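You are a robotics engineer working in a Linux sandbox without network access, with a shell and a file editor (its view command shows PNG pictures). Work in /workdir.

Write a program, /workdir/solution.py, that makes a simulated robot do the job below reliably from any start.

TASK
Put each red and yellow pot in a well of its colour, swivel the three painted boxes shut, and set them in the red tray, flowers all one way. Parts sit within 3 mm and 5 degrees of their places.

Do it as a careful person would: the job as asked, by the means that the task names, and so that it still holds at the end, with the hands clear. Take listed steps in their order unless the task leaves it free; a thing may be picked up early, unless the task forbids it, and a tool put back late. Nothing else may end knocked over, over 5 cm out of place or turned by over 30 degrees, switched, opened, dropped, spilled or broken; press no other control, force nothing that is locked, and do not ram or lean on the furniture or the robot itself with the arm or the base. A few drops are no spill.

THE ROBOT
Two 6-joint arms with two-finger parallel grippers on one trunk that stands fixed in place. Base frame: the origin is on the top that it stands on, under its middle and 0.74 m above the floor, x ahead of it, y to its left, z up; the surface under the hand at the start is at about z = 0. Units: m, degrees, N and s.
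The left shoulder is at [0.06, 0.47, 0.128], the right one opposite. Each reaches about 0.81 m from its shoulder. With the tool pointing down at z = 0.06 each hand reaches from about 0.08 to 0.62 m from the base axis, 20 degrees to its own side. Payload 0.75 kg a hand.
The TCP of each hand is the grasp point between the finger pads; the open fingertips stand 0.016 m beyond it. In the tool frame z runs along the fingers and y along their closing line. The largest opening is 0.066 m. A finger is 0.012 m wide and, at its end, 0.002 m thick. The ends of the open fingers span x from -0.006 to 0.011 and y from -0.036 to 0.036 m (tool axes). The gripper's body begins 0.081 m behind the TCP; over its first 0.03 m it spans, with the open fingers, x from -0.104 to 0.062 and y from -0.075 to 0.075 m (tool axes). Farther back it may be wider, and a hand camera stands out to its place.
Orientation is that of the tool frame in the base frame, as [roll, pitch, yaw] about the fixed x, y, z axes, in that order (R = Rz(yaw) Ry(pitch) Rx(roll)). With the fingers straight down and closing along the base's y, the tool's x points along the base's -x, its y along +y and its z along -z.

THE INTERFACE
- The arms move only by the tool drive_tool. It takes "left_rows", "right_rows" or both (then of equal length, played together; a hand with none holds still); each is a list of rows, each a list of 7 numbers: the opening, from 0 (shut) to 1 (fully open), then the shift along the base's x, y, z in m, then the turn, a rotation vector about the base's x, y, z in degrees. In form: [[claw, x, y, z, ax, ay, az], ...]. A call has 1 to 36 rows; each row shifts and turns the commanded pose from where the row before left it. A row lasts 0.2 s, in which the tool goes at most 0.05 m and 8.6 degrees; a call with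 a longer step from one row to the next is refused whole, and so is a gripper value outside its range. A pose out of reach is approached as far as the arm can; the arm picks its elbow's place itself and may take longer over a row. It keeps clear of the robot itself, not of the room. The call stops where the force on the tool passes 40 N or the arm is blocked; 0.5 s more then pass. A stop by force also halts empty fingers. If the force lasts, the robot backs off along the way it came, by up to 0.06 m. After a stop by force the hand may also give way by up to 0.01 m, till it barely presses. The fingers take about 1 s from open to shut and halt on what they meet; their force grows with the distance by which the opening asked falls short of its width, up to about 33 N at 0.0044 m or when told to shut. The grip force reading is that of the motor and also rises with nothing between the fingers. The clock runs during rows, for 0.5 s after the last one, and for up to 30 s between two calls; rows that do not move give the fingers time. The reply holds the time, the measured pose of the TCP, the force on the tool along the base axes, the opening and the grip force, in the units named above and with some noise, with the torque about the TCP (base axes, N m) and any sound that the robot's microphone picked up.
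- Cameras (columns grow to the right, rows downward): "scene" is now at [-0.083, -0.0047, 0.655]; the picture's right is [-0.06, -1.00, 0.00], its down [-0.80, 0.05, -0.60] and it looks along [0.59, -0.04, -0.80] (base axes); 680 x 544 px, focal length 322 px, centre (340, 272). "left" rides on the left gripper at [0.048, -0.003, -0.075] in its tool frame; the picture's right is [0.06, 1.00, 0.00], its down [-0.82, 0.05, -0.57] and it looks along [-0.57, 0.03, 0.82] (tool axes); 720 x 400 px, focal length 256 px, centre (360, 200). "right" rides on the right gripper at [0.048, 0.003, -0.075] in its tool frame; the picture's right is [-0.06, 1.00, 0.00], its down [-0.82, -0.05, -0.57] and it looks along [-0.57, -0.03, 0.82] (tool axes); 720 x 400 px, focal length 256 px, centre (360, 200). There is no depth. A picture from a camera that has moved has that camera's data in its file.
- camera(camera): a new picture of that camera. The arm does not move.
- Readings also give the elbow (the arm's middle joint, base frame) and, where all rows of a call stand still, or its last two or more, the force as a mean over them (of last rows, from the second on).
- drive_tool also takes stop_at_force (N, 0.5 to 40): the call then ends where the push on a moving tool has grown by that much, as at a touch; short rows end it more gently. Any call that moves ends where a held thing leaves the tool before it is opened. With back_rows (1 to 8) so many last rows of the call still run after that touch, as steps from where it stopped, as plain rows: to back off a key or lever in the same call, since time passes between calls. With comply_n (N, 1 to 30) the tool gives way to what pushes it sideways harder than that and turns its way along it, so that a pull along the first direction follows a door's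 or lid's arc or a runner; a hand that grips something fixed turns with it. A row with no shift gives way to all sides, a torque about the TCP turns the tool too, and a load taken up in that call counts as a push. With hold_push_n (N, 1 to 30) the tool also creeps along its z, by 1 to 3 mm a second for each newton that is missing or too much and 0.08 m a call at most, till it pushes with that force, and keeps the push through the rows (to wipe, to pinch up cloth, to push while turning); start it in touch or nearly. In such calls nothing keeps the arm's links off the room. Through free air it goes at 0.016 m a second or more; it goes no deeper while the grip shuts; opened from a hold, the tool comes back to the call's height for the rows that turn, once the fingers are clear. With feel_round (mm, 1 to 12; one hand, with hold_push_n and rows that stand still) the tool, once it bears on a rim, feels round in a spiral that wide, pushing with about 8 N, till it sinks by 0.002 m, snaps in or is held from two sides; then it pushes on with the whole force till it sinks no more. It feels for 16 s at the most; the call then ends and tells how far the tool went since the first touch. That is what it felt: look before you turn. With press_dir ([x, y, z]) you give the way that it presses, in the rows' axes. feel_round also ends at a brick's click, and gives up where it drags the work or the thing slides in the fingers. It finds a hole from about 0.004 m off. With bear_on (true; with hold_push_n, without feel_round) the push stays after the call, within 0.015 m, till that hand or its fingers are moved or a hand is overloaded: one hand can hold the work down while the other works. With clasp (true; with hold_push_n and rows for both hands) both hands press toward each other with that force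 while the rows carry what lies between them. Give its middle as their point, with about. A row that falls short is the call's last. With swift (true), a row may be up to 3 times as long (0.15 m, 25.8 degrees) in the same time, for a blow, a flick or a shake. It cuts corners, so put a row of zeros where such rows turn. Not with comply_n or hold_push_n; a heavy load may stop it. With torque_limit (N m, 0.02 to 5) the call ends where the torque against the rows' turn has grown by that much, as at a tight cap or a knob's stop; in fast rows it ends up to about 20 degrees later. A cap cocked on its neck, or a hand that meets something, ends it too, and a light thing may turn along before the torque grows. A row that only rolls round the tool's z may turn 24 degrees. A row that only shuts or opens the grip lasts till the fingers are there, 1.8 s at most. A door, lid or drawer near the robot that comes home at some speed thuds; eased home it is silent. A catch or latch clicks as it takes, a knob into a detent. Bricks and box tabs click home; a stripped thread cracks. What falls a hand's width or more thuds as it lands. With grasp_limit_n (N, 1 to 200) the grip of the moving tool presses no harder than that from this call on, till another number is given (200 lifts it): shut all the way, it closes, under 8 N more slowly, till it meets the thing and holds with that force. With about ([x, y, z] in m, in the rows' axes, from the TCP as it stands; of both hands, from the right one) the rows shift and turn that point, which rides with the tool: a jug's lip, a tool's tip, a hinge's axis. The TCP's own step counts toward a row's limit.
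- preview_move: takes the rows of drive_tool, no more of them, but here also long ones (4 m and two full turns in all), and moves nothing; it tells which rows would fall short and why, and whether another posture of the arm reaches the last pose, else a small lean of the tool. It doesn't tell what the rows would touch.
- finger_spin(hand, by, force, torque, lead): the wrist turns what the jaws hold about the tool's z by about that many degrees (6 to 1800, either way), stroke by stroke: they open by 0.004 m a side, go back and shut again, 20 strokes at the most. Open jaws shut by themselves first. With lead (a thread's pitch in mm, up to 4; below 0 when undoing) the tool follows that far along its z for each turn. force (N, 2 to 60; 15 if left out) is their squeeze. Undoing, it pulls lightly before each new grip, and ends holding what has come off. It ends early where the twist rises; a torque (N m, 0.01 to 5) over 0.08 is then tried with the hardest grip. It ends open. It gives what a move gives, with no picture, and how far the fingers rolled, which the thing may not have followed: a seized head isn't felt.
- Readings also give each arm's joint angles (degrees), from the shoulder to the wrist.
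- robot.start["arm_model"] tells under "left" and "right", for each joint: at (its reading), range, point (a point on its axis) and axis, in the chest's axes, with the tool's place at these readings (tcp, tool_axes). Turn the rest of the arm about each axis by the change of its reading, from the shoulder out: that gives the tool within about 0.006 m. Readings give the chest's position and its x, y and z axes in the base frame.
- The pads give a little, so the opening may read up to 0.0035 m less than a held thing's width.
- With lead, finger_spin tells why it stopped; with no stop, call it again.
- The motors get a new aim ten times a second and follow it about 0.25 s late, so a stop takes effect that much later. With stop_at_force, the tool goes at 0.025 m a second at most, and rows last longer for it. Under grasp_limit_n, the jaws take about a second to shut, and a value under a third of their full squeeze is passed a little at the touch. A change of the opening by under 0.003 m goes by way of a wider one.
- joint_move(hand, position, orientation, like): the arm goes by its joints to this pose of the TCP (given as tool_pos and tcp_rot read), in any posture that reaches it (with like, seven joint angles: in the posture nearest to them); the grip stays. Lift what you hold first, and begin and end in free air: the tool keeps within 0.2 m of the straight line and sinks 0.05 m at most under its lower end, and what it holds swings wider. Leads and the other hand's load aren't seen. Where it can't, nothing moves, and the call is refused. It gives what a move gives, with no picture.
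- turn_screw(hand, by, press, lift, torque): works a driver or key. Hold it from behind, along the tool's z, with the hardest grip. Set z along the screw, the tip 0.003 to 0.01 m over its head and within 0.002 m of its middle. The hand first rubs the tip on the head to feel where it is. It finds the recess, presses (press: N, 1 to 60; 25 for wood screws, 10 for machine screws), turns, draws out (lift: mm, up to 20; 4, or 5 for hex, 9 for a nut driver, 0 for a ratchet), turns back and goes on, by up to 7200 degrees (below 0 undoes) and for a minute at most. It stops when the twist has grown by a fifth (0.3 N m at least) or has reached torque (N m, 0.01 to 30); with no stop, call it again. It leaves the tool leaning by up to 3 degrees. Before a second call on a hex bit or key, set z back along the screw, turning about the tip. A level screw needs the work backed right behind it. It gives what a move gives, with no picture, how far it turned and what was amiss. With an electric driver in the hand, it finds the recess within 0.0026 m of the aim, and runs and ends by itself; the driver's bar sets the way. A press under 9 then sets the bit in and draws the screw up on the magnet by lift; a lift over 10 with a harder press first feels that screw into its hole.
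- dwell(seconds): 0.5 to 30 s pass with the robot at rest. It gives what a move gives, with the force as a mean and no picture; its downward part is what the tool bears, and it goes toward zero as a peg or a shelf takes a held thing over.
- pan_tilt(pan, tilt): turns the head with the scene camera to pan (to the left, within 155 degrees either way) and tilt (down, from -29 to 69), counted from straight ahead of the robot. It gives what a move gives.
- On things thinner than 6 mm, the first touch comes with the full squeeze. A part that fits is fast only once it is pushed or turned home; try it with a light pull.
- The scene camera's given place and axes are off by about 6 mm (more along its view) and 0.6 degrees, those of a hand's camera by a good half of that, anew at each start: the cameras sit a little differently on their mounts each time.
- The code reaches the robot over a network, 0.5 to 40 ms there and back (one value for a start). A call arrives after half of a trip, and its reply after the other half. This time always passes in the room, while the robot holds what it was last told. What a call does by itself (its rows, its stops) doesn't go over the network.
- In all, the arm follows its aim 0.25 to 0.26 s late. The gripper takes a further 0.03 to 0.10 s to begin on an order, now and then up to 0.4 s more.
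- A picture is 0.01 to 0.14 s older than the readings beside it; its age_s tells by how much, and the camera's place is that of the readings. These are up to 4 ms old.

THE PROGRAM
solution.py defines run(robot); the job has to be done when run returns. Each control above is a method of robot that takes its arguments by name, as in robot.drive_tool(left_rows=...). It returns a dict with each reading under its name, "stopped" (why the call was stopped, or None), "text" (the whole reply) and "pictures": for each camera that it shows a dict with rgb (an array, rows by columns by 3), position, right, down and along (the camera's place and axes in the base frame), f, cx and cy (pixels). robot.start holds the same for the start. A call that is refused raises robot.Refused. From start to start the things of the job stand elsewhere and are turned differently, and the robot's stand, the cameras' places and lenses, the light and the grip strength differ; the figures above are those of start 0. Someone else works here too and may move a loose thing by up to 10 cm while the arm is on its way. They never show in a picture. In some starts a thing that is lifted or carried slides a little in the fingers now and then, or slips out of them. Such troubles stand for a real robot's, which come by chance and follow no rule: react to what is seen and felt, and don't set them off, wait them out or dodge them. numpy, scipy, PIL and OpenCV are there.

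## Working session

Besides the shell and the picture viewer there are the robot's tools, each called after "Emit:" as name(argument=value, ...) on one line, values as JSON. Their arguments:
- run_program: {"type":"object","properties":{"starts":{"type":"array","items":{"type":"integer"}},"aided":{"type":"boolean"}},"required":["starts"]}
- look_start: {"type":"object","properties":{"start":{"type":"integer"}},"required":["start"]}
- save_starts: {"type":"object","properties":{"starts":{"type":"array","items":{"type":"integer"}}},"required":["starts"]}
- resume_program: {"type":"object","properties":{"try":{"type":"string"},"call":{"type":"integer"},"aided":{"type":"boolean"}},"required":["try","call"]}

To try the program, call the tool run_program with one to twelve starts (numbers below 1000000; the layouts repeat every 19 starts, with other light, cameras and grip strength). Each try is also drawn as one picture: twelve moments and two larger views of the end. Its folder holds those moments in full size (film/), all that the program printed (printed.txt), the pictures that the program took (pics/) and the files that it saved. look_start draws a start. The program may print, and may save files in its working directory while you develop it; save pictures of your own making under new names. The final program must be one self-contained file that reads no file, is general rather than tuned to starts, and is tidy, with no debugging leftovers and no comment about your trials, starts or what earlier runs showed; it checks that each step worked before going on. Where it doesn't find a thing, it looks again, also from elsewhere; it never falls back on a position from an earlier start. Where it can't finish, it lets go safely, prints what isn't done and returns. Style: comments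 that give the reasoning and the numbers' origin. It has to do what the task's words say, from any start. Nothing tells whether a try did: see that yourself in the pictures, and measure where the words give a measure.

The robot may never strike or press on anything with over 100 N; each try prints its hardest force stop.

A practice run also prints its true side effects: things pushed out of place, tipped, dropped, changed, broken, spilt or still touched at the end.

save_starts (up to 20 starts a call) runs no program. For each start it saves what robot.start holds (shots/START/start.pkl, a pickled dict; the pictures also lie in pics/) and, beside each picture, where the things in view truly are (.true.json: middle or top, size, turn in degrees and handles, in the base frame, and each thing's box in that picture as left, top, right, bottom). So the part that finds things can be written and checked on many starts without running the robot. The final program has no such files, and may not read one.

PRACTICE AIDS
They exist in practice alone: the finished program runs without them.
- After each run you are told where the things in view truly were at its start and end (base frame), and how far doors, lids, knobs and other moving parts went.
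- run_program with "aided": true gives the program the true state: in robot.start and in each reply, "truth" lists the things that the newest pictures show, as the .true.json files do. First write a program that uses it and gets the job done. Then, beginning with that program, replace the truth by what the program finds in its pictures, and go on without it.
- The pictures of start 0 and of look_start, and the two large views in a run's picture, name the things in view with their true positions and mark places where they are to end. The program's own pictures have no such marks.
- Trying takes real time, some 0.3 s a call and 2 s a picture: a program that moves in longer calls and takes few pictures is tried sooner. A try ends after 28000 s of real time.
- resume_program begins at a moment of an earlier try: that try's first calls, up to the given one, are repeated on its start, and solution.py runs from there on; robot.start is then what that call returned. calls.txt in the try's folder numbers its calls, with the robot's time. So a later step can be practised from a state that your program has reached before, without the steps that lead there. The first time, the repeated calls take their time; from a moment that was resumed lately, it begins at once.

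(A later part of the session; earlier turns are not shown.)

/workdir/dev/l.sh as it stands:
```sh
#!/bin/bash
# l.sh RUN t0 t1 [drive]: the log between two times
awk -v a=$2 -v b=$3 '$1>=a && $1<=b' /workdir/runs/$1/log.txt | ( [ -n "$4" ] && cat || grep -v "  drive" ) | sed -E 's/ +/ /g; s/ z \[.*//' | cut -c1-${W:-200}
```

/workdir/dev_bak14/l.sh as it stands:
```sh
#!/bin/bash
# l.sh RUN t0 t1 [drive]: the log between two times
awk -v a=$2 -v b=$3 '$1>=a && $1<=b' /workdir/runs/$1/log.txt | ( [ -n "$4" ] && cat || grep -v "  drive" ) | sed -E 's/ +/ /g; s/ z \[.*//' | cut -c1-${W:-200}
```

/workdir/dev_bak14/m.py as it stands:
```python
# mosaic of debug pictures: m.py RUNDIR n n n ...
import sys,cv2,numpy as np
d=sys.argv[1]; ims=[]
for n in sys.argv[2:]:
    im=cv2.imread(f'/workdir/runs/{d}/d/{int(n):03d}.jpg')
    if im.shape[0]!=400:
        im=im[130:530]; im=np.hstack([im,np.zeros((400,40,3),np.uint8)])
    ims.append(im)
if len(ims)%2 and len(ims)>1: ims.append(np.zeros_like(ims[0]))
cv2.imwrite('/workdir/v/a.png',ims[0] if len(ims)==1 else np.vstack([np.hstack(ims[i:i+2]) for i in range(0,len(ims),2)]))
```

```bash
cd /workdir/dev; cat m.py; python3 m.py 020_start219 11 12 020_start249 66 67 020_start45 31 32; cd /workdir/runs; grep -h "hold .* pot" 01[345]*/log.txt 020*/log.txt | awk '{gsub(/[\[\]]/," "); if ($11>4 || $11<-4 || $13<-4 || $13>4) print}' | head -30;  grep -h "hold .* pot" 01[345]*/log.txt 020*/log.txt | wc -l
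```

```text
# mosaic of debug pictures: m.py RUNDIR n n [RUNDIR n ...]
import sys,cv2,numpy as np
ims=[]
for n in sys.argv[1:]:
    if '_' in n: d=n; continue
    im=cv2.imread(f'/workdir/runs/{d}/d/{int(n):03d}.jpg')
    if im.shape[0]!=400:
        im=im[130:530]; im=np.hstack([im,np.zeros((400,40,3),np.uint8)])
    ims.append(im)
if len(ims)%2 and len(ims)>1: ims.append(np.zeros_like(ims[0]))
cv2.imwrite('/workdir/v/a.png',ims[0] if len(ims)==1 else np.vstack([np.hstack(ims[i:i+2]) for i in range(0,len(ims),2)]))
   57   fit #12 hold yellow pot share 0.62 n 33   10.1  -0.2 -14.1   7.8  13.2  -0.    0.  
  196   fit #38 hold yellow pot share 0.95 n 52  -0.9 -0.   5.2 -0.6 -1.  -0.   0.  
  375   fit #67 hold red pot share 0.58 n 31   12.2  -0.  -13.3   7.1  15.9  -0.    0.  
  383   fit #68 hold red pot share 0.79 n 41  -15.9   0.2   9.1  -3.8 -18.3   0.    0.  
  166   fit #32 hold yellow pot share 0.65 n 35    9.4   1.  -11.8   3.5  13.1   0.    0.  
  174   fit #33 hold yellow pot share 0.87 n 48  -13.3  -0.6   6.8  -2.7 -20.6  -0.1   0.  
294
```

```bash
cd /workdir/dev; cat view.py
```

```text
class View:
    """A picture, its colour classes, and the camera's place and axes (rows: right, down, along)."""

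    def __init__(self, picture, place=None, axes=None):
        self.rgb = picture["rgb"].astype(np.float32)
        self.label = classify(self.rgb)
        self.f, self.centre = picture["f"], np.array([picture["cx"] - 0.5, picture["cy"] - 0.5])
        self.place = np.array(picture["position"], float) if place is None else place
        if axes is None:
            axes = Rotation.from_matrix([picture["right"], picture["down"], picture["along"]]).as_matrix()
        self.axes = axes

    def fringe(self):
        """How far from a thing's edge the colours are pure again: about two pixels, and the search's own coarseness."""
        return 0.0035 + 2.4 * self.place[2] / self.f

    def redness(self, points):
        at = self.project(points).astype(np.float32)[None]
        colour = cv2.remap(self.rgb, at[..., 0], at[..., 1], cv2.INTER_LINEAR)[0] + 6.0
        seen = self.labels(at[0]) != HIDDEN
        return np.log(colour[seen, 0] / colour[seen, 1]).mean() if seen.mean() > 0.5 else np.nan

    def pixel(self, seen):
        """Pixels of points given in the camera's frame."""
        return self.centre + self.f * seen[..., :2] / np.maximum(seen[..., 2:], 0.005)

    def project(self, points):
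        return self.pixel((points - self.place) @ self.axes.T)

    def lift(self, pixels, z):
        """Where the rays through these pixels meet the level z."""
        rays = np.c_[(np.atleast_2d(pixels) - self.centre) / self.f, np.ones(len(np.atleast_2d(pixels)))] @ self.axes
        return self.place + rays * ((z - self.place[2]) / np.minimum(rays[:, 2], -1e-3))[:, None]

    def labels(self, pixels):
        rows, cols = self.label.shape
        u, v = np.rint(pixels[..., 0]).astype(int), np.rint(pixels[..., 1]).astype(int)
        inside = (u >= 0) & (u < cols) & (v >= 0) & (v < rows)
        return np.where(inside, self.label[np.clip(v, 0, rows - 1), np.clip(u, 0, cols - 1)], HIDDEN)

    def hide(self, polygon, margin=0):
        mask = np.zeros(self.label.shape, np.uint8)
        corners = np.rint(np.clip(polygon, -5000, 5000)).astype(np.int32)
        cv2.fillPoly(mask, [corners], 1)
        if margin:
            cv2.polylines(mask, [corners], True, 1, 2 * margin + 1)
        self.label[mask > 0] = HIDDEN


def hull(pixels):
    """Indices of the outline of a convex body, counter-clockwise as the picture shows it."""
    return cv2.convexHull(pixels.astype(np.float32), clockwise=True, returnPoints=False).ravel()


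def within(polygon, pixels, margin=0.0):
    """Which pixels lie in a convex outline (as hull orders it), widened by the margin."""
    side = np.roll(polygon, -1, 0) - polygon
    outward = np.c_[-side[:, 1], side[:, 0]] / (np.linalg.norm(side, axis=1)[:, None] + 1e-9)
    return (pixels @ outward.T - (polygon * outward).sum(1) < margin).all(1)


def among(labels, classes):
    table = np.zeros(8, bool)
    table[list(classes)] = True
    return table[labels]


# Kinds of edges: (classes just inside, classes just outside, colour weights of which the inside has more).
PALE = (WOOD, WHITE)
VISIBLE = (OTHER, TABLE, WOOD, RED, YELLOW, DARK, WHITE)
EDGES = {
    "wood": (PALE, (TABLE, RED, DARK, OTHER), None),
    "lid": (PALE, VISIBLE, (0.0, 1.0, 0.0)),
    "tray": ((RED,), (TABLE, DARK, OTHER), None),
    "pocket": ((RED, DARK), (RED,), (-1.0, 0.0, 0.0)),
    "stripe": (VISIBLE, (RED,), (0.0, 1.0, 0.0)),
    ("ring", RED): (PALE + (RED,), PALE + (YELLOW,), (1.0, -1.0, 0.0)),
    ("ring", YELLOW): (PALE + (YELLOW,), PALE + (RED,), (0.0, 1.0, -1.0)),
    ("well", RED): (VISIBLE, PALE + (RED,), (-1.0, 1.0, 0.0)),
    ("well", YELLOW): (VISIBLE, PALE + (YELLOW,), (0.0, -1.0, 1.0)),
    ("pot", RED): ((RED,), (TABLE, DARK, OTHER) + PALE, None),
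    ("pot", YELLOW): ((YELLOW,), (TABLE, DARK, OTHER, RED) + PALE, None),
    ("lip", RED): ((RED,) + PALE, VISIBLE, (1.0, 0.0, 0.0)),
    ("lip", YELLOW): ((YELLOW,) + PALE, VISIBLE, (1.0, 1.0, 0.0)),
    ("mouth", RED): ((RED, DARK, OTHER), (RED,) + PALE, (-1.0, 0.0, 0.0)),
    ("mouth", YELLOW): ((YELLOW, DARK, OTHER, RED), (YELLOW,) + PALE, (-1.0, -1.0, 0.0)),
}


def find_edges(view, pixels, normals, kind, reach):
    """Offsets (px, along the normals) of the nearest fitting edges; NaN where there is none."""
    inner, outer, weights = EDGES[kind]
    s = np.arange(-reach - 2.5, reach + 2.51, 0.5)
    at = pixels[:, None] + normals[:, None] * s[:, None]
    colour = cv2.remap(view.rgb, at[..., 0].astype(np.float32), at[..., 1].astype(np.float32), cv2.INTER_LINEAR)
    label = view.labels(at)
    step = colour[:, 3:-7] - colour[:, 7:-3]            # across two pixels
    strength = np.linalg.norm(step, axis=2) if weights is None else step @ np.array(weights)
    gap = 5 if weights is None else 2                   # mixed colours reach 2.5 px; painted lines are thinner than that
    count = len(s) - 10
    valid = among(label[:, 5 - gap:5 - gap + count], inner) & among(label[:, 5 + gap:5 + gap + count], outer)
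    peak = np.zeros_like(valid)
    peak[:, 1:-1] = (strength[:, 1:-1] >= strength[:, :-2]) & (strength[:, 1:-1] > strength[:, 2:])
    merit = np.where(valid & peak & (strength > 10), np.sqrt(np.abs(strength)) * np.exp(-(s[5:-5] / reach) ** 2), 0.0)
    k = np.clip(merit.argmax(1), 1, count - 2)
    i = np.arange(len(k))
    a, b, c = strength[i, k - 1], strength[i, k], strength[i, k + 1]
    offset = s[5:-5][k] + 0.25 * (a - c) / np.minimum(a - 2 * b + c, -1e-6)
    return np.where(merit[i, k] > 0, offset, np.nan)


def outline(view, solid, seen, spacing):
    order = hull(view.pixel(seen))
    return along(solid[order], spacing), view.pixel(seen[order])


def box_edges(view, R, t, lid, in_pocket):
    """Groups of (kind, points, directions, on the lid) that the camera can see of a box. In a pocket its
    sides are shaded and take on the tray's red, so only the top faces' edges can be relied on."""
    def pixels(points, on_lid=False):
        return view.pixel((swivel(points, lid) if on_lid else points) @ R.T + t)

    (points, ways), body = outline(view, BODY, BODY @ R.T + t, 0.003)
    (lid_points, lid_ways), cover = outline(view, LID, swivel(LID, lid) @ R.T + t, 0.003)
    if in_pocket:
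        points, ways = along(BODY[BODY[:, 2] == BOX_TOP], 0.003)
        keep = ~within(cover, pixels(points), 2.0)
        groups = [("lid", points[keep], ways[keep], False), ("lid", *along(LID[LID[:, 2] == LID_TOP], 0.003), True)]
    else:
        margin = 0.0 if lid < 0.1 else 2.0
        keep, keep_lid = ~within(cover, pixels(points), margin), ~within(body, pixels(lid_points, True), margin)
        groups = [("wood", points[keep], ways[keep], False), ("wood", lid_points[keep_lid], lid_ways[keep_lid], True)]
    for colour, x in WELL_X.items():
        for name, radius in (("ring", RING_R), ("well", WELL_R)):
            points, ways = along(ring(radius, BOX_TOP, 36, x), 0.0035)
            keep = ~within(cover, pixels(points), 3.0)
            groups.append(((name, colour), points[keep], ways[keep], False))
    return groups


def tray_edges(view, R, t):
    spacing = 0.004 if np.linalg.norm(t) > 0.35 else 0.002      # a hand's camera sees only short pieces, but large
    groups = [("tray", *outline(view, TRAY, TRAY @ R.T + t, spacing)[0], False)]
    groups += [("pocket", *along(rectangle(POCKET_HALF, TRAY_TOP, (0.0, y)), 1.5 * spacing), False) for y in POCKET_Y]
    groups += [("stripe", *along(rectangle(STRIPE_HALF, TRAY_TOP, (x, 0.0)), 2 * spacing), False) for x in (-STRIPE_X, STRIPE_X)]
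    return groups


def pot_edges(view, R, t, pot):
    """In a well only the rim shows; elsewhere the outline does, and the mouth if it faces the camera."""
    lips = [((name, pot.colour), *along(pot.posed(ring(radius, POT_H, 24)), radius / 3.8), False)
            for name, radius in (("mouth", MOUTH_R), ("lip", RIM_R))]
    if pot.in_well:
        return lips
    foot, mouth = pot.posed(np.array([[0.0, 0.0, 0.0], [0.0, 0.0, POT_H]])) @ R.T + t
    body = pot.posed(POT)
    belly = ("pot", pot.colour), *outline(view, body, body @ R.T + t, 0.0025)[0], False
    return [belly, lips[0]] if unit(foot - mouth) @ unit(mouth) > 0.3 else [belly]


class Fit:
    """Slides a shape's edges onto the picture's. pose(x) gives the shape's (R, t, lid) in the camera's frame;
    x is sought round the guess, with the spread as its covariance. share is the part of the edges that fit."""

    def __init__(self, view, edges, pose, guess, spread, reaches):
        self.x, self.found, self.share, self.merit = np.array(guess, float), 0, 0.0, -np.inf
        self.covariance, self.sigma = spread, np.sqrt(np.diag(spread))
        prior = np.linalg.inv(spread)
        for reach in reaches:
            if not self.match(view, edges, pose, reach):
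                return
            for _ in range(2):
                miss = self.miss(view, pose, self.x)
                J = np.array([self.miss(view, pose, self.x + 1e-5 * e) - miss for e in np.eye(len(guess))]).T / 1e-5
                # Cauchy weights shed wrong edges. Neighbouring edge points err together, by about
                # 0.4 px, so every 5 count as one.
                weight = 1 / (1 + (miss / (0.3 * reach)) ** 2) / (5 * 0.4 ** 2)
                self.covariance = np.linalg.inv(J.T @ (J * weight[:, None]) + prior)
                self.x -= self.covariance @ (J.T @ (weight * miss) + prior @ (self.x - guess))
        self.found = int((np.abs(self.miss(view, pose, self.x)) < 1.0).sum())
        self.share, self.merit = self.found / self.sought, self.found - 0.5 * (self.sought - self.found)
        self.sigma, self.pose = np.sqrt(np.diag(self.covariance)), pose(self.x)

    def match(self, view, edges, pose, reach):
        R, t, lid = pose(self.x)
        rows, self.sought = [], 0
        for kind, points, ways, on_lid in edges(view, R, t, lid):
            if not len(points):
                continue
            a, b = (view.pixel((swivel(p, lid) if on_lid else p) @ R.T + t) for p in (points, points + 1e-4 * ways))
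            way = (b - a) / (np.linalg.norm(b - a, axis=1)[:, None] + 1e-12)
            normals = np.c_[-way[:, 1], way[:, 0]]
            open_ = (view.labels(a + 3 * normals) != HIDDEN) & (view.labels(a - 3 * normals) != HIDDEN)
            offset = find_edges(view, a, normals, kind, reach)
            good = open_ & np.isfinite(offset)
            self.sought += int(open_.sum())
            rows.append(np.c_[points, np.full(len(a), on_lid), a + normals * offset[:, None], normals][good])
        self.rows = np.vstack(rows) if rows else np.zeros((0, 8))
        return len(self.rows) >= 8

    def miss(self, view, pose, x):
        R, t, lid = pose(x)
        points = np.where(self.rows[:, 3:4] > 0, swivel(self.rows[:, :3], lid), self.rows[:, :3])
        return ((view.pixel(points @ R.T + t) - self.rows[:, 4:6]) * self.rows[:, 6:8]).sum(1)


def reward(**values):
    names = dict(other=OTHER, table=TABLE, wood=WOOD, red=RED, yellow=YELLOW, dark=DARK, white=WHITE)
    table = np.zeros(8, np.float32)
    for name, value in values.items():
        table[names[name]] = value
    return table


def surround(half, top, gap, spacing):
    """Pairs of points beside a block, at its foot and its top: from any side one of a pair is in view."""
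    points = along(rectangle(half + gap, 0.0), spacing)[0]
    return np.stack([points, points + [0, 0, top]], 1)


def box_probes(lid, gap):
    """Groups of (points, reward of each colour class there, weight) by which a box is recognised."""
    def clear(points, lid_too):
        flat = points.reshape(len(points), -1)[:, :3]
        local = swivel(flat, -lid) if lid_too else flat
        return (np.abs(local[:, :2]) > BOX_HALF + 0.6 * gap).any(1)

    wood = reward(wood=1, white=0.6, yellow=0.3, table=-1, red=-0.5)
    beside = reward(wood=-1, white=-0.3, table=1, red=0.6, yellow=0.3, other=0.3, dark=0.2)
    rim = along(rectangle(BOX_HALF - 0.003, BOX_TOP), 0.012)[0]
    cover = np.vstack([along(rectangle(BOX_HALF - 0.003, LID_TOP), 0.012)[0], ring(0.012, LID_TOP, 6, -0.02)])
    around, around_lid = surround(BOX_HALF, BOX_TOP, gap, 0.014), surround(BOX_HALF, LID_TOP, gap, 0.014)
    around_lid[:, 0, 2] = BOX_TOP if lid > 0.5 else 0.0
    around_lid = swivel(around_lid, lid)
    outside = np.vstack([around[clear(around, True)], around_lid[clear(around_lid, False)]])
    groups = [(np.vstack([rim, swivel(cover, lid)])[:, None], wood, 1.0), (outside, beside, 1.0),
              (swivel(ring(0.0065, 0.0, 8) + FLOWER, lid)[:, None], reward(red=1, wood=0.2, white=0.1, table=-1), 0.25)]
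    for colour, x in WELL_X.items():
        well = np.vstack([ring(0.012, BOX_TOP, 8, x), ring(0.004, BOX_TOP, 3, x)])
        if lid > 1.9 or (lid > 0.9 and colour == RED):
            paint = dict(red=1, yellow=-1) if colour == RED else dict(red=-1, yellow=1)
            groups.append((well[:, None], reward(wood=0.5, other=0.3, white=0.3, table=-1, **paint), 0.25))
    return groups


def tray_probes(gap, taken=()):
    lids = [along(rectangle(BOX_HALF - 0.002, POCKET_FLOOR + LID_TOP, (0.0, POCKET_Y[index])), 0.008)[0] for index in taken]
    return [(along(rectangle(TRAY_HALF - 0.003, TRAY_TOP), 0.012)[0][:, None], reward(red=1, wood=0.2, dark=0.2, table=-1), 1.0),
            (surround(TRAY_HALF, TRAY_TOP, gap, 0.012), reward(red=-1, table=1, wood=0.5, other=0.5, dark=0.2), 1.0)] + [
            (lid[:, None], reward(wood=1, white=0.8, red=-1, table=-1), 0.5) for lid in lids]


def pot_probes(colour):
    name, other = ("red", "yellow") if colour == RED else ("yellow", "red")
    inside = np.vstack([ring(0.013, POT_H / 2, 14), ring(0.006, POT_H / 2, 6)])
    outside = np.stack([ring(0.0205, 0.002, 20), ring(0.0205, POT_H - 0.002, 20)], 1)
    return [(inside[:, None], reward(table=-1, white=-0.3, **{name: 1, other: -1}), 1.0),
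            (outside, reward(table=1, wood=0.4, other=0.5, dark=0.3, **{name: -1, other: 0.5}), 1.0)]


def rate(view, probes, spots, yaw):
    """How well the picture shows the probed shape at each of the spots (n, 3): 1 at best, 0 if unseen."""
    total = np.zeros(len(spots))
    middles = (spots - view.place) @ view.axes.T
    for points, table, weight in probes:
        offsets = points @ (view.axes @ rz(yaw)).T
        total += weight * table[view.labels(view.pixel(middles[:, None, None] + offsets))].max(2).mean(1)
    return total / sum(weight for _, _, weight in probes)


def search(view, probes, spots, yaws):
    """For every spot the best rating and the yaw that gives it."""
    ratings = np.array([rate(view, probes, spots, yaw) for yaw in yaws])
    return ratings.max(0), np.asarray(yaws)[ratings.argmax(0)]


def grid(centre, radius, spacing, z=0.0):
    steps = np.arange(-int(radius / spacing), int(radius / spacing) + 1) * spacing
    offsets = np.stack(np.meshgrid(steps, steps), -1).reshape(-1, 2)
    offsets = offsets[np.linalg.norm(offsets, axis=1) <= radius + 1e-9]
    return np.c_[offsets + centre[:2], np.full(len(offsets), z)]
```

View /workdir/v/a.png

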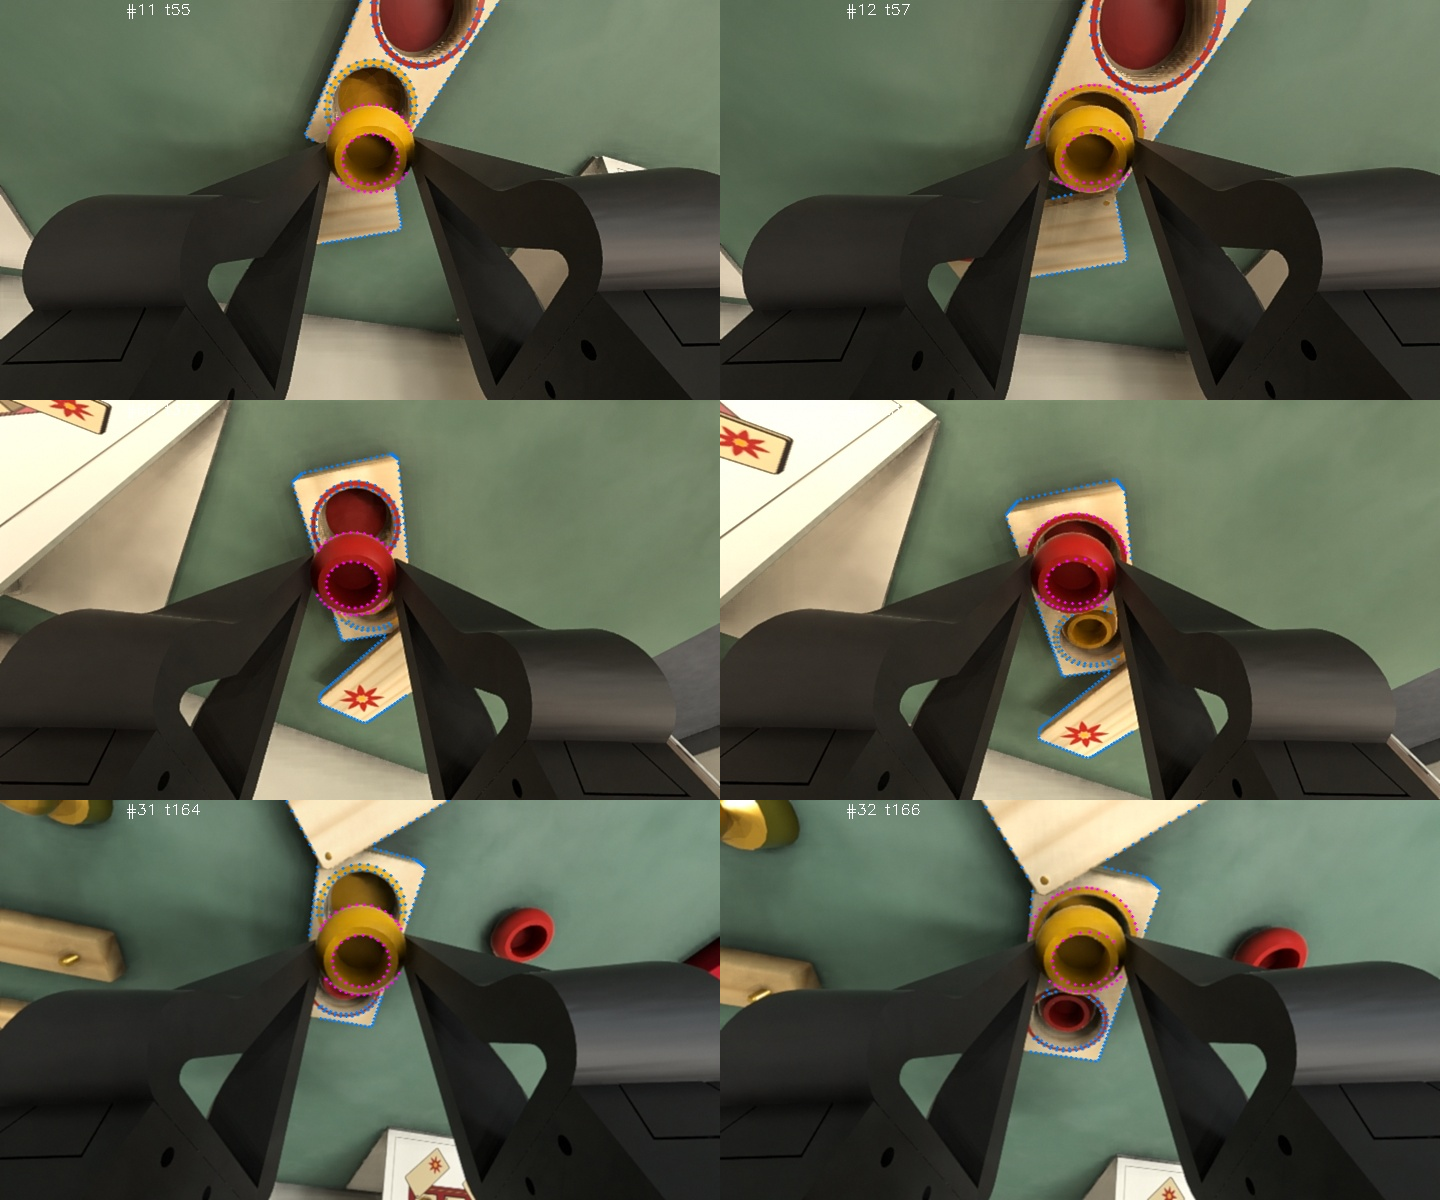

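```bash
cd /workdir/dev; ./l.sh 020_start44 372 396 | cut -c1-330; echo; W=420 ./l.sh 020_start44 393 394 | grep STOP; echo; ./l.sh 020_start44 596 665 | grep -v travel; cd ../runs; grep -h "hold box" 01[345]*/log.txt 020*/log.txt | awk '{gsub(/[\[\]]/," "); if ($10>3 || $10<-3 || $12<-3 || $12>3 || $14>4 || $14<-4) print}' | head -30
```

```text
 375 fit #67 yellow pot share 0.96 n 71 [ 541.5 -262.4 -0. 0. -2.7 -0.7 -0.4 0.5 0.5 0. ]
 375 offset [-8.4 -2.5 2.6] -0.0
 376 fit #68 yellow pot share 0.97 n 72 [ 546.8 -259.9 -0. 0. -0.1 -0.6 -0.4 0.3 0.3 0. ]
 379 fit #69 yellow pot share 0.87 n 68 [ 547.2 -259.9 -0. 0. -0.2 -0.6 -0.2 0.3 0.3 0. ]
 380 gripped yellow pot 0.0311 [-2.1 -1.3 -0.1] [2.7 0.1 3.4]
 380 travel right [99.9 32.3 29.4] yaw 104 room 0.006
 393 STOP right t: 392.8 | left_tool_pos: [0.2618, 0.4914, 0.2693] | left_tcp_rot: [177.2, 0.8, -177.4] | left_wrist_force: [0.5, 0.3, -0.4] | left_moment: [0.02, -0.03, 0.02] | left_opening: 0.066 | 
 394 TROUBLE the right arm was stopped: out of reach 
 394 travel right [ 547.4 -259.6 29.4] yaw 44 room 0.005

 393 STOP right t: 392.8 | left_tool_pos: [0.2618, 0.4914, 0.2693] | left_tcp_rot: [177.2, 0.8, -177.4] | left_wrist_force: [0.5, 0.3, -0.4] | left_moment: [0.02, -0.03, 0.02] | left_opening: 0.066 | left_finger_force: 0.0 | left_joint angles: [-3.3, -29.5, 0.0, 109.9, -2.8, 98.8, -1.2] | left_elbow: [-0.0376, 0.4675, 0.4199] | right_tool_pos: [0.0818, 0.0514, 0.0522] | right_tcp_rot: [-176.1, 33.6, -72.0] | right_wr

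 597 fit #101 hold box share 0.87 n 83 [-0.4 0.5 -0.2 0.1 -0.8 -0. 0.5]
 597 fit #101 tray share 0.89 n 208 [332.6 -9.4 1.5 0. -0.2 -0. 0.3 0.1 0.1 0. ]
 597 offset [-0.4 -0.1 0.3] 0.0
 599 fit #102 hold box share 0.86 n 82 [-0. 0. -0.1 0. -0.7 0.1 0.6]
 599 fit #102 tray share 0.81 n 210 [332.7 -9.8 1.6 0. 0.1 -0. 0.2 0. 0.1 0. ]
 606 dip [ 0. 1.2 -0. 0.1 -0.4 0. ] 1.0
 606 dipped [ 0.7 -0.8 4. ]
 607 lowered [ 0.3 -0.9 0.1]
 615 SURVEY #103 cpu 93 b(333,-10,-178,l1RYS|1.00 0.96) b(286,197,-147,l0RYS|1.00 0.95) b(144,-31,-144,l0RYS|1.00 0.94) t(333,-10,2|0.96 0.63)
 615 STEP look_over left 
 621 fit #104 tray share 0.90 n 510 [332.4 -9.2 2.1 0. 0.4 0.2 0.4 0.3 0.3 0. ]
 621 offset [-0.4 0.4 -0.1] 0.0
 621 fit #104 box share 0.91 n 86 [ 332.8 -7.1 -177.9 -0.4 -5.1 1.7 -1.3 0.8 1.8 0.7]
 621 seat check [7.2 4.3 3. 5.9] [-2. 0.1 5.1] share 0.91 lid -0.4
 621 TROUBLE a box is not seen to lie shut and flat in its pocket 
 626 SURVEY #105 cpu 96 b(333,-10,-178,l1RYS|1.00 0.96) b(286,197,-147,l0RYS|1.00 0.96) b(144,-31,-144,l0RYS|1.00 0.94) t(333,-10,2|0.96 0.63)
 626 STEP seat right box (333,-10)->(333,-10) merit 1.80 grip x14 z18 yaw 180 lean 10 open 63
 634 fit #106 box share 0.81 n 76 [ 335.3 -15.3 -179.7 0. -0.6 -1.7 1.2 1. 2.5 2.8]
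 634 offset [ 3.3 -3.3 1. ] -2.0
 636 fit #107 box share 0.83 n 80 [ 334.8 -12.3 -179.8 0. 0.5 -0.2 1.1 1. 2.2 2.8]
 640 fit #108 box share 0.66 n 57 [ 337.1 -12.7 -179.8 -0. 0. -0.2 0.1 1. 2.2 2.8]
 642 gripped box 0.0468 [ 0.2 -0.9 0.4] [-10.4 -0. 16.7]
 644 fit #109 hold box share 0.63 n 61 [-0.3 -0.2 0.4 0. 0.5 0.3 0.1]
 644 fit #109 tray share 0.93 n 275 [335.6 -12.9 -0.3 0. -0.9 -0.4 0. 0.1 0.2 0. ]
 644 offset [ 1.5 -2.2 0.5] -1.0
 646 fit #110 hold box share 0.61 n 59 [ 0. 0.1 -0.1 0.2 -0.5 0. 0.1]
 646 fit #110 tray share 0.87 n 219 [334.2 -11. 0.9 0. -0. -0.2 -0. 0. 0.1 0. ]
 653 dip [ 0. 1.4 -0. -0.1 -0. 0.1] 1.3
 653 dipped [-0.8 0.8 5.1]
 654 lowered [ 0.5 2.3 -0. ]
 662 SURVEY #111 cpu 99 b(334,-10,-178,l0RYS|1.00 0.96) b(286,197,-147,l0RYS|1.00 0.95) b(144,-31,-144,l0RYS|1.00 0.94) t(334,-10,2|0.97 0.61)
 662 STEP look_over left 
  424   fit #79 hold box share 0.91 n 87   0.3 -0.1  1.4  0.2  4.3  0.1  0.1 
  618   fit #106 hold box share 0.88 n 85   0.1 -0.1  0.1  0.1  4.4 -0.2  0.1 
  409   fit #72 hold box share 0.91 n 88  0.6 0.1 2.1 0.1 6.2 0.  0.  
  473   fit #92 hold box share 0.86 n 83  -2.  -0.4  8.3  0.7  2.2  0.6 -0.1 
  393   fit #74 hold box share 0.98 n 315   -5.7  -0.2  12.1   0.5  -0.2   0.2 133.4 
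```

```bash
cd /workdir/dev; cat plan.py
```

```text
HOVER = 0.06            # the first look is from this far above a grip, where a whole box is in view
SHUT = np.radians(2.0)  # a lid counts as shut within this; the task allows 5 degrees
YAWS = np.radians(np.arange(0, 360, 15))
# Where the closed fingers bear on an opened lid: 75 mm from the pivot, at the lid's middle height.
PUSH = np.array([0.030, BOX_HALF[1] + 0.007, 0.030])


class Grip:
    """How a hand takes a thing: the point that its axis passes through, its yaw from the thing's, its lean,
    its opening on the way down, and its lean on letting go. Grips of one family carry the thing alike."""

    def __init__(self, point, yaw, lean, opening, cost, family, release=None):
        self.point, self.yaw, self.lean, self.opening = np.array(point), yaw, np.radians(lean), opening
        self.release = self.lean if release is None else np.radians(release)
        self.cost, self.family = cost + 0.012 * abs(lean), family

    def pose(self, thing, lean=None):
        R = attitude(thing.yaw + self.yaw, self.lean if lean is None else lean)
        return thing.world(self.point) + 0.0035 * R[:, 2], R        # the pads reach past the point


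# A pot is held round its belly, from any side. A box is held across its width, above the tray's rim
# and best a little toward the camera, which then sees the near end and the tray beyond it.
POT_GRIPS = [Grip((0, 0, POT_H / 2), yaw, lean, opening, cost, lean)
             for yaw in YAWS for lean in (0, 12, 24, 34) for opening, cost in ((0.048, 0.0), (0.041, 0.25))]
# To turn a pot, the hand leans both ways as far as its body stays 20 mm clear of the table. A lying pot
# rights itself from 30 degrees on, so a smaller lean will do where room is short.
INVERTED_GRIPS = [Grip((0, 0, POT_H / 2), yaw, lean, 0.048, 0.0, (yaw, lean), release)
                  for yaw in YAWS for lean, release in ((-35, 50), (46, -38))]
LYING_GRIPS = [Grip((0, 0, POT_R), yaw, lean, 0.052, cost, (yaw, lean), release)
               for yaw, lean, release, cost in ((0.0, -38, 46, 0.0), (0.0, -15, 46, 0.5), (np.pi, 50, -35, 0.0), (np.pi, 25, -35, 0.5))]
BOX_GRIPS = [Grip((x * np.cos(yaw), 0, z), yaw, lean, opening, a + b + c, (yaw, lean))
             for yaw in (0.0, np.pi) for lean in (0, 10, -10, 20, -20, 32, -32)
             for x, a in ((-0.014, 0.0), (0.0, 0.1), (0.014, 0.15), (-0.028, 0.3))
             for z, b in ((0.0175, 0.0), (0.0235, 0.3)) for opening, c in ((0.063, 0.0), (0.056, 0.2))]


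class Move:
    """An arm takes a thing to a target, which may be given relative to an anchor: a box or the tray."""

    def __init__(self, merit, arm, thing, grip, target, anchor):
        self.merit, self.arm, self.thing, self.grip, self.target, self.anchor = merit, arm, thing, grip, target, anchor


def push_path(box, yaw, lean):
    """Poses of the closed fingers, from beside the lid round its arc. The box turns along by
    about a seventh of the way, so the arc goes on beyond shut."""
    R = attitude(yaw, lean)
    angles = np.linspace(box.lid, -0.08 - 0.07 * box.lid, 4 + int(box.lid / 0.11))
    points = [swivel(PUSH + [0, 0.012, 0], box.lid)] + [swivel(PUSH, angle) for angle in angles]
    return [(box.world(point) + 0.008 * R[:, 2], R) for point in points]


def sweep(lid):
    """Points that a lid and the fingers behind it pass through in shutting."""
    rim = np.array([[0.052, y, BOX_TOP + 0.003] for y in (-0.025, 0.0, 0.025)] + [[0.0, 0.025, BOX_TOP + 0.003], [0.03, 0.05, BOX_TOP + 0.003]])
    return np.vstack([swivel(rim, angle) for angle in np.linspace(-0.3, lid, 3 + int(max(lid, 0) / 0.2))])


class Planner:
    """Chooses the hand, grip and places that leave the most room."""

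    def __init__(self, table, arms):
        self.table, self.arms = table, arms
        self.snags = []         # (arm, pose) where a step failed; a new try keeps away from them

    def merits(self, arm, poses, openings, blocks):
        """1 for a pose with room and reach to spare, less for tight ones, minus infinity for impossible ones."""
        tips, turns = np.array([p for p, _ in poses]), np.array([R for _, R in poses])
        yaws = np.arctan2(-turns[:, 0, 1], turns[:, 1, 1])
        twist = np.abs(wrap(yaws - arm.polar(tips)[0]))
        stretch = arm.stretch(tips + HOVER * UP, turns)
        # The scene camera misplaces things by up to 15 mm; the hand must still reach them then.
        possible = (stretch < STRETCH - 0.018) & (twist < 2.75)
        room = np.zeros(len(poses))
        if possible.any():
            hands = np.array([hand_points(opening) for opening in np.broadcast_to(openings, len(poses))[possible]])
            room[possible] = self.table.room(tips[possible, None] + hands @ turns[possible].transpose(0, 2, 1), blocks).min(1)
        merit = np.minimum(room / 0.014, 1.0) - 8 * np.maximum(stretch - 0.55, 0) - 0.04 * twist
        for other, (tip, R) in self.snags:
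            if other is arm:
                merit -= 0.4 * ((np.linalg.norm((tips - tip)[:, :2], axis=1) < 0.04) & (np.abs(wrap(yaws - heading(R))) < 0.4))
        return np.where(room > 0.003, merit, -np.inf)

    @staticmethod
    def first_reachable(arm, merits, poses):
        """The best pose that the arm reaches with its wrist well bent, so that it gets there without flipping over."""
        for k in np.argsort(-merits)[:12]:
            if merits[k] == -np.inf:
                break
            angles = [arm.solve(raised(poses[k], by)) for by in (0.0, HOVER)]
            if all(q is not None and abs(q[3]) < 1.3 and q[4] > 0.35 for q in angles):
                return k
        return None

    def grips(self, arm, thing, grips=None):
        """The best grip of each family, with its merit."""
        grips = grips or (POT_GRIPS if thing.round else BOX_GRIPS)
        poses = [grip.pose(thing) for grip in grips]
        merits = self.merits(arm, poses, [grip.opening for grip in grips], self.table.blocks([thing, self.table.tray] if thing.on_tray else [thing]))
        merits -= [grip.cost for grip in grips]
        best = []
        for family in dict.fromkeys(grip.family for grip in grips):
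            k = self.first_reachable(arm, np.where([grip.family == family for grip in grips], merits, -np.inf), poses)
            if k is not None:
                best.append((merits[k], grips[k]))
        return best

    def move(self, arm, thing, grips, targets, anchor=None):
        """The best move to one of the targets, given as (cost, the thing as it shall stand), or None."""
        blocks = self.table.blocks([thing, anchor]) + (anchor.blocks()[1:] if anchor else [])
        best = None
        for merit, grip in sorted(grips, key=lambda pair: -pair[0]) if targets else []:
            if best and best.merit >= merit + 1:
                break
            poses = [grip.pose(target, grip.release) for _, target in targets]
            merits = merit + self.merits(arm, poses, thing.width + 0.007, blocks) - [cost for cost, _ in targets]
            k = self.first_reachable(arm, merits, poses)
            if k is not None and (best is None or merits[k] > best.merit):
                best = Move(merits[k], arm, thing, grip, targets[k][1], anchor)
        return best

    def into_well(self, arm, pot, grips, box):
        """The pot's foot, which stands 5 mm out of the fingers, ends 2.5 mm down the well. The camera sees
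        the box best along its length."""
        mouth = box.well(pot.colour, BOX_TOP - 0.0025)
        moves = [self.move(arm, pot, [(merit, grip)], [(0.15 * abs(np.sin(yaw - box.yaw)), pot.moved(mouth, yaw - grip.yaw))
                                                       for yaw in box.yaw + YAWS], box) for merit, grip in grips]
        return best_of(moves)

    def into_pocket(self, arm, box, grips):
        """The middle pocket comes first, as on the leaflet; the first box sets the flowers' direction."""
        tray, placed = self.table.tray, [other for other in self.table.boxes if other is not box and other.pocket is not None]
        yaws = [yaw for yaw in (tray.yaw, tray.yaw + np.pi) if all(np.cos(yaw - other.yaw) > 0 for other in placed if other.seated)]
        free = [index for index in range(3) if all(other.pocket != index for other in placed)]
        targets = [(0.0 if index == 1 else 0.3, box.moved(tray.pocket(index), yaw)) for index in free for yaw in yaws]
        return self.move(arm, box, grips, targets, tray)

    def free_places(self, thing, arms, near=None, wanted=0.05):
        """Free places for a thing within easy reach of these arms, as targets, the best first."""
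        blocks = self.table.blocks([thing])
        low, high = (self.table.room(CELLS + z * UP, blocks) for z in (0.0, BOX_TOP + 0.003))
        spots = CELLS[::4, ::4].reshape(-1, 3)
        reach = np.array([arm.polar(spots)[1] for arm in arms])
        good = (reach.max(0) < 0.565) & (reach.min(0) > 0.2) & (spots[:, 0] > 0.07) & (np.abs(spots[:, 1] - 0.08) < 0.38)
        spots, reach = spots[good], reach.max(0)[good]
        near = thing.at if near is None else near
        yaws = [0.0] if thing.round else thing.yaw + YAWS
        costs = []
        for yaw in yaws:
            room = low[cell_of(spots[:, None] + thing.skin() @ rz(yaw).T)].min(1)
            if thing.lid > 0.2:
                room = np.minimum(room, 0.012 + high[cell_of(spots[:, None] + sweep(thing.lid) @ rz(yaw).T)].min(1)
                                  + 1.0 * (not thing.filled[RED] or not thing.filled[YELLOW]))
            costs.append(np.where(room > 0.018, 25 * np.maximum(wanted - room, 0) + np.linalg.norm(spots - near, axis=1)
                                  + 6 * np.maximum(reach - 0.51, 0) + 0.05 * abs(wrap(yaw - thing.yaw)), np.inf))
        costs, places = np.array(costs), []
        while len(places) < 40 and costs.min() < np.inf:
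            row, k = np.unravel_index(costs.argmin(), costs.shape)
            places.append((costs[row, k], thing.moved(spots[k], yaws[row])))
            alike = np.abs(wrap(np.array(yaws) - yaws[row])) < 0.3
            costs[np.ix_(alike, np.linalg.norm(spots - spots[k], axis=1) < 0.025)] = np.inf
        return places

    def aside(self, thing, usable=lambda arm, place: True):
        """A move to a free place that passes the test for some arm: the same one or, failing that, the other."""
        grips = {arm: self.grips(arm, thing) for arm in self.arms}
        for hand_over in (False, True):
            moves = []
            for arm in (arm for arm in self.arms if grips[arm]):
                taker = self.arms[1 - self.arms.index(arm)] if hand_over else arm
                if not usable(taker, None):
                    continue
                for cost, place in self.free_places(thing, {arm, taker}):
                    turns = [(cost, place.moved(place.at, yaw)) for yaw in YAWS] if thing.round else [(cost, place)]
                    move = self.move(arm, thing, grips[arm], turns)
                    if move and self.supposing(thing, place, lambda: usable(taker, place)):
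                        moves.append(move)
                        if sum(other.arm is arm for other in moves) >= 3:
                            break
            if moves:
                return best_of(moves)
        return None

    def turn_up(self, arm, pot):
        """A quarter turn that ends at a roomy place, where the next one can start."""
        grips = sorted(self.grips(arm, pot, LYING_GRIPS if pot.quarters == 1 else INVERTED_GRIPS), key=lambda pair: -pair[0])[:4]
        targets = [(cost, Pot(place.at, pot.colour, pot.quarters - 1, yaw))
                   for cost, place in self.free_places(pot, [arm], wanted=0.09)[:8] for yaw in YAWS] if grips else []
        return self.move(arm, pot, grips, targets)

    def look_down(self, thing, height):
        """The best (arm, pose) with the fingertips at this height from which a box or the tray lies across
        the picture, above the fingers, or None."""
        options, across = [], np.sin if thing is self.table.tray else np.cos
        for arm in self.arms:
            bearing, radius = arm.polar(thing.at)
            tip = thing.at + height * UP - max(radius - 0.645 + height, 0.0) * rz(bearing)[:, 0]
            turns = [(yaw, lean) for yaw in thing.yaw + YAWS[::2] for lean in (0.0, 0.25)]
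            poses = [(tip - (0.4 * (height - 0.085) + 0.06 * lean) * rz(yaw)[:, 0], attitude(yaw, lean)) for yaw, lean in turns]
            merits = self.merits(arm, poses, FULL_OPENING, self.table.blocks()) - [0.2 * abs(across(yaw - thing.yaw)) + lean for yaw, lean in turns]
            k = self.first_reachable(arm, merits, poses)
            if k is not None:
                options.append((merits[k], arm, poses[k]))
        return max(options, key=lambda option: option[0])[1:] if options else None

    def look_at(self, spot):
        """The (arm, pose) from which most of a pot at this spot would show past the boxes, or None."""
        pot = ring(0.012, POT_H / 2, 8) + spot
        views = list(itertools.product(YAWS, (0.0, 0.06, 0.12, 0.17), (0.055, 0.08)))
        poses = [(spot + z * UP - back * rz(yaw)[:, 0], attitude(yaw, 0.25 * (back > 0.1))) for yaw, back, z in views]
        options = []
        for arm in self.arms:
            rays = np.array([tip + R @ (arm.mount - TIP) for tip, R in poses])[:, None] - pot
            blocked = np.zeros(rays.shape[:2], bool)
            for z in (0.012, 0.019, BOX_TOP, 0.03, LID_TOP):
                crossings = (pot + rays * (z - POT_H / 2) / rays[..., 2:]) * [1, 1, 0]
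                blocked |= gap_to([box.blocks()[int(z > BOX_TOP)] for box in self.table.boxes], crossings) < 0.002
            merits = self.merits(arm, poses, FULL_OPENING, self.table.blocks()) - 2 * blocked.mean(1) - [back for _, back, _ in views]
            k = self.first_reachable(arm, merits, poses)
            if k is not None:
                options.append((merits[k], arm, poses[k]))
        return max(options, key=lambda option: option[0])[1:] if options else None

    def supposing(self, thing, place, question):
        """The answer to a question if the thing stood at that place."""
        things = self.table.pots if thing.round else self.table.boxes
        index = things.index(thing)
        things[index], place.pocket, place.on_tray = place, None, False
        try:
            return question()
        finally:
            things[index] = thing

    def push(self, arm, box):
        """The best (merit, arm, yaw, lean) to push a lid shut with, or None."""
        blocks = self.table.blocks([box])
        if self.table.room(box.world(sweep(box.lid)), blocks).min() < 0.008:
            return None
        bearing, options = arm.polar(box.at)[0], []
        for yaw, lean in itertools.product(bearing + np.radians([0, 45, -45, 90, -90, 135, -135]), np.radians([0, 15, 30])):
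            path = push_path(box, yaw, lean)
            poses = path[:1] + path[1::2] + path[-1:]
            options.append((self.merits(arm, poses, 0.0, blocks).min() - 0.6 * lean, arm, yaw, lean, poses))
        for merit, arm, yaw, lean, poses in sorted(options, key=lambda option: -option[0])[:4]:
            if merit > -np.inf and all(arm.solve(pose) is not None for pose in poses):
                return merit, arm, yaw, lean
        return None


def best_of(moves):
    return max(filter(None, moves), key=lambda move: move.merit, default=None)
```

```bash
cd /workdir/dev; python3 m.py 020_start44 104 106 108 112; cd ../runs; grep -h "seat check" 01[45]*/log.txt 020*/log.txt | awk '{gsub(/[\[\]]/," "); a=($4+$5)/2; b=($5+$6)/2; c=($6+$7)/2; d=($7+$4)/2; m=a; if(b>m)m=b; if(c>m)m=c; if(d>m)m=d; printf "%.0f\n", m}' | sort -n | uniq -c
```

```text
      5 -1
      4 -0
      5 0
     19 1
     17 2
     18 3
     31 4
     11 5
      4 6
      1 7
      5 8
      1 17
```

View /workdir/v/a.png

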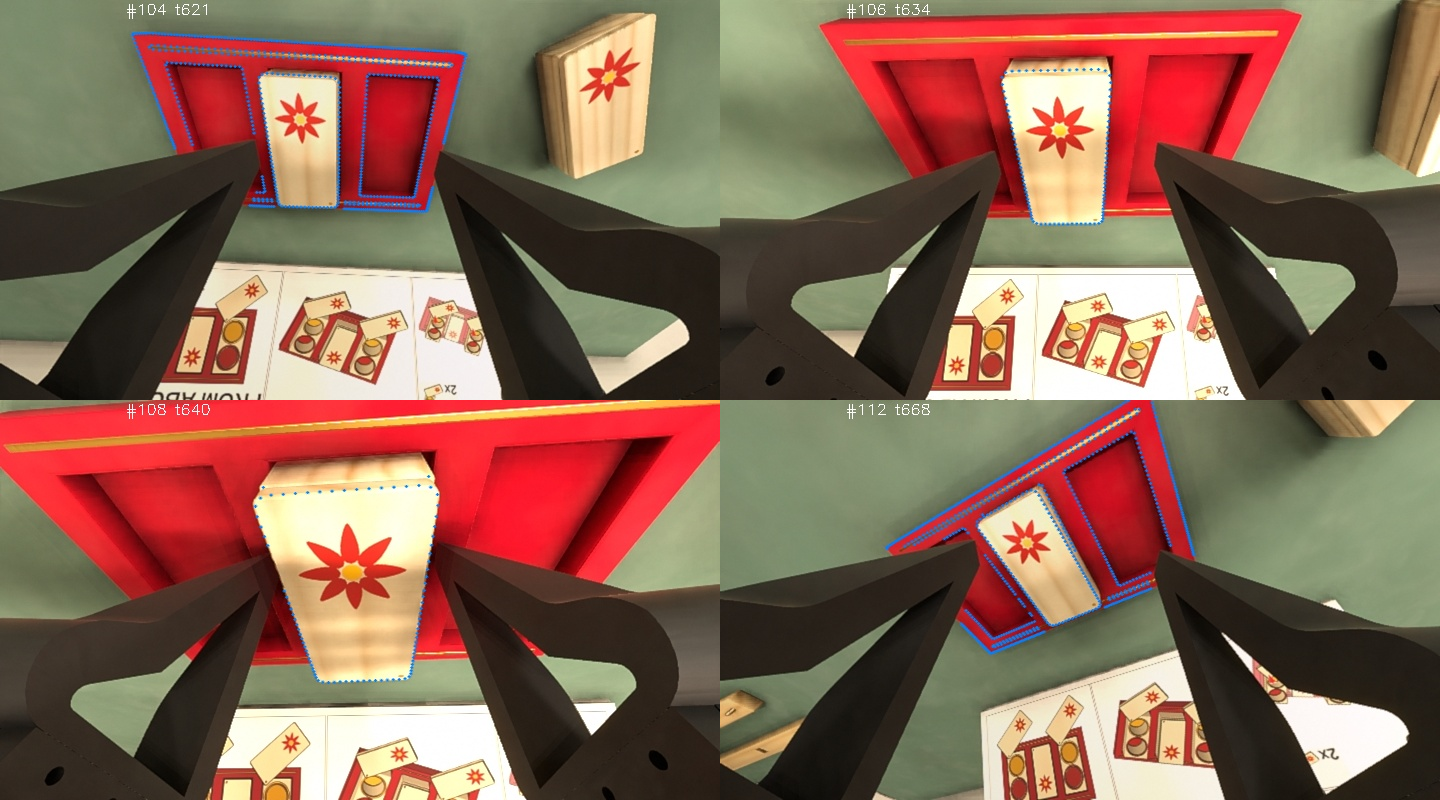

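```bash
cd /workdir/runs; grep "seat check" 01[45]*/log.txt 020*/log.txt | awk '{gsub(/[\[\]]/," "); a=($5+$6)/2; b=($6+$7)/2; c=($7+$8)/2; d=($8+$5)/2; m=a; if(b>m)m=b; if(c>m)m=c; if(d>m)m=d; if (m>5.4) print}'; cat ../dev/t_seat.py ../dev/t_hand.py
```

```text
014_start20/log.txt:  504 seat check  5.3 4.9 5.6 6.   flat 0.69 free 0.66   2.  -1.9  0.8   -1.3  1.4 
014_start20/log.txt:  514 seat check  6.3 4.4 3.8 5.6  flat 0.82 free 0.85  0.5 1.  1.1   -0.5  0.9 
014_start25/log.txt:  586 seat check  7.3 2.7 4.9 9.5  flat 0.65 free 0.65  -0.7 -0.9  1.    0.2 0.5 
014_start26/log.txt:  532 seat check  4.8 8.2 7.8 4.4  flat 0.62 free 0.70  -0.5  1.   0.4   -0.6 -0.4 
014_start29/log.txt:  504 seat check  5.9 3.1 3.4 6.2  flat 0.69 free 0.70   2.1  0.2 -0.2   -0.2  0.9 
014_start29/log.txt:  516 seat check   8.5 14.  19.4 13.8  flat 0.63 free 0.70  -4.4 -6.7 11.8   -0. -0. 
014_start29/log.txt:  557 seat check  -2.9  5.  11.2  3.2  flat 0.59 free 0.59   1.7 -0.7 -0.8   0.1 1.1 
014_start29/log.txt:  568 seat check  2.3 3.6 8.2 6.9  flat 0.62 free 0.60   0.  -0.3  1.8   -0.1  0.9 
014_start31/log.txt:  725 seat check  6.4 1.7 1.2 5.9  flat 0.79 free 0.77  -0.4  0.4  0.1   -0.1 -0.6 
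014_start32/log.txt:  508 seat check  8.3 6.  6.3 8.5  flat 0.56 free 0.67  -2.3 -1.8  2.1   0.1 0.4 
020_start44/log.txt:  621 seat check  7.2 4.3 3.  5.9   -2.   0.1  5.1  share 0.91 lid -0.4
exec(open('/workdir/dev/t_hand.py').read())
np.set_printoptions(precision=1,suppress=True)
data=[]
for run in sys.argv[1:]:
    F=list(fits(run)); ns=[n for n in {f[0] for f in F} if any(f[0]==n and f[1].startswith('box') for f in F) and any(f[0]==n and f[1].startswith('tray') for f in F)]
    for n in sorted(ns):
        a,v,r=hand(run,n); x=[f[4] for f in F if f[0]==n and f[1].startswith('tray')][0]
        data.append((run,n,a,v,x,[f[4] for f in F if f[0]==n and f[1].startswith('box')]))
def edges(view,R,t,lid,inp):
    cap=prism(BOX_HALF+0.0003,LID_TOP-TH,LID_TOP,0.004)
    (p,w),_=outline(view,cap,swivel(cap,lid)@R.T+t,0.003)
    return [("lid",p,w,True)]
for TH in (1e-5,0.002,0.0032,0.0045,0.0064):
    box_edges=edges; out=[]
    for run,n,a,v,x,bs in data:
        tray=Tray([x[0]/1000,x[1]/1000,0],x[2]/57.3)
        for b in bs:
            k=np.argmin([np.linalg.norm(tray.pocket(i)[:2]-b[:2]/1000) for i in range(3)])
            e=Box(tray.pocket(k),tray.yaw+np.pi*(np.cos(tray.yaw-b[2]/57.3)<0),0.0); e.pocket=k; e.yaw_spread=0.012
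            s=a.measure(v,[e],False)
            if s is None: out.append([0,9,9,9,9]); continue
            top=rectangle(BOX_HALF,LID_TOP); z=((top@s.turn.T+s.at)[:,2]-LID_TOP-POCKET_FLOOR)*1000+x[4]
            m=(z+np.roll(z,1))/2
            out.append([s.share,z.max(),m.max(),m.min(),np.degrees(abs(s.lid))])
    o=np.array(out); print('TH %.4f'%TH,len(o),'share mean %.2f min %.2f'%(o[:,0].mean(),o[:,0].min()),'corner max',np.percentile(o[:,1],[50,90,100]),'edge max',np.percentile(o[:,2],[50,90,100]),'edge min',np.percentile(o[:,3],[50,10,0]),'lid',np.percentile(o[:,4],[50,90,100]))
import sys,json,os,re,glob; os.chdir('/tmp'); exec(open('/workdir/solution.py').read())
class Rb: pass
_A={}
def hand(run,n):
    """arm and view as they were at picture n"""
    r=pickle.load(open(f'/workdir/runs/{run}/d/{int(n):03d}.pkl','rb')); pic=dict(r['pic'],rgb=cv2.imdecode(r['png'],1))
    if r['side'] not in _A:
        rb=Rb(); rb.start=pickle.load(open('/workdir/shots/0/start.pkl','rb')); _A[r['side']]=Arm(rb,r['side'])
    a=copy.copy(_A[r['side']]); a.q,a.error,a.doubt,a.opening,a.mount,a.optics=r['q'],r['error'].copy(),r['doubt'],r['opening'],r['mount'],r['optics']; a.shift=np.zeros(3)
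    tip,R=a.pose(); a.shift=r['place']-(tip+R@(a.mount-TIP))
    v=View(pic,r['place'],r['axes'])
    for side in (-1,1): v.hide(v.pixel((finger_outline(a.opening,side)-a.mount)@a.optics.T),4)
    os.makedirs('d',exist_ok=True); DEV['n']=int(n); DEV['im']=np.ascontiguousarray(pic['rgb'][...,::-1]).copy(); DEV['name']='/tmp/d/%03d'%int(n)
    return a,v,r
def fits(run):
    for l in open(f'/workdir/runs/{run}/log.txt'):
        m=re.match(r'\s*\d+\s+fit #(\d+) (.*) share (\S+) n (\d+) \[(.*)\]',l)
        if m: yield int(m[1]),m[2],float(m[3]),int(m[4]),np.array(m[5].split(),float)
```

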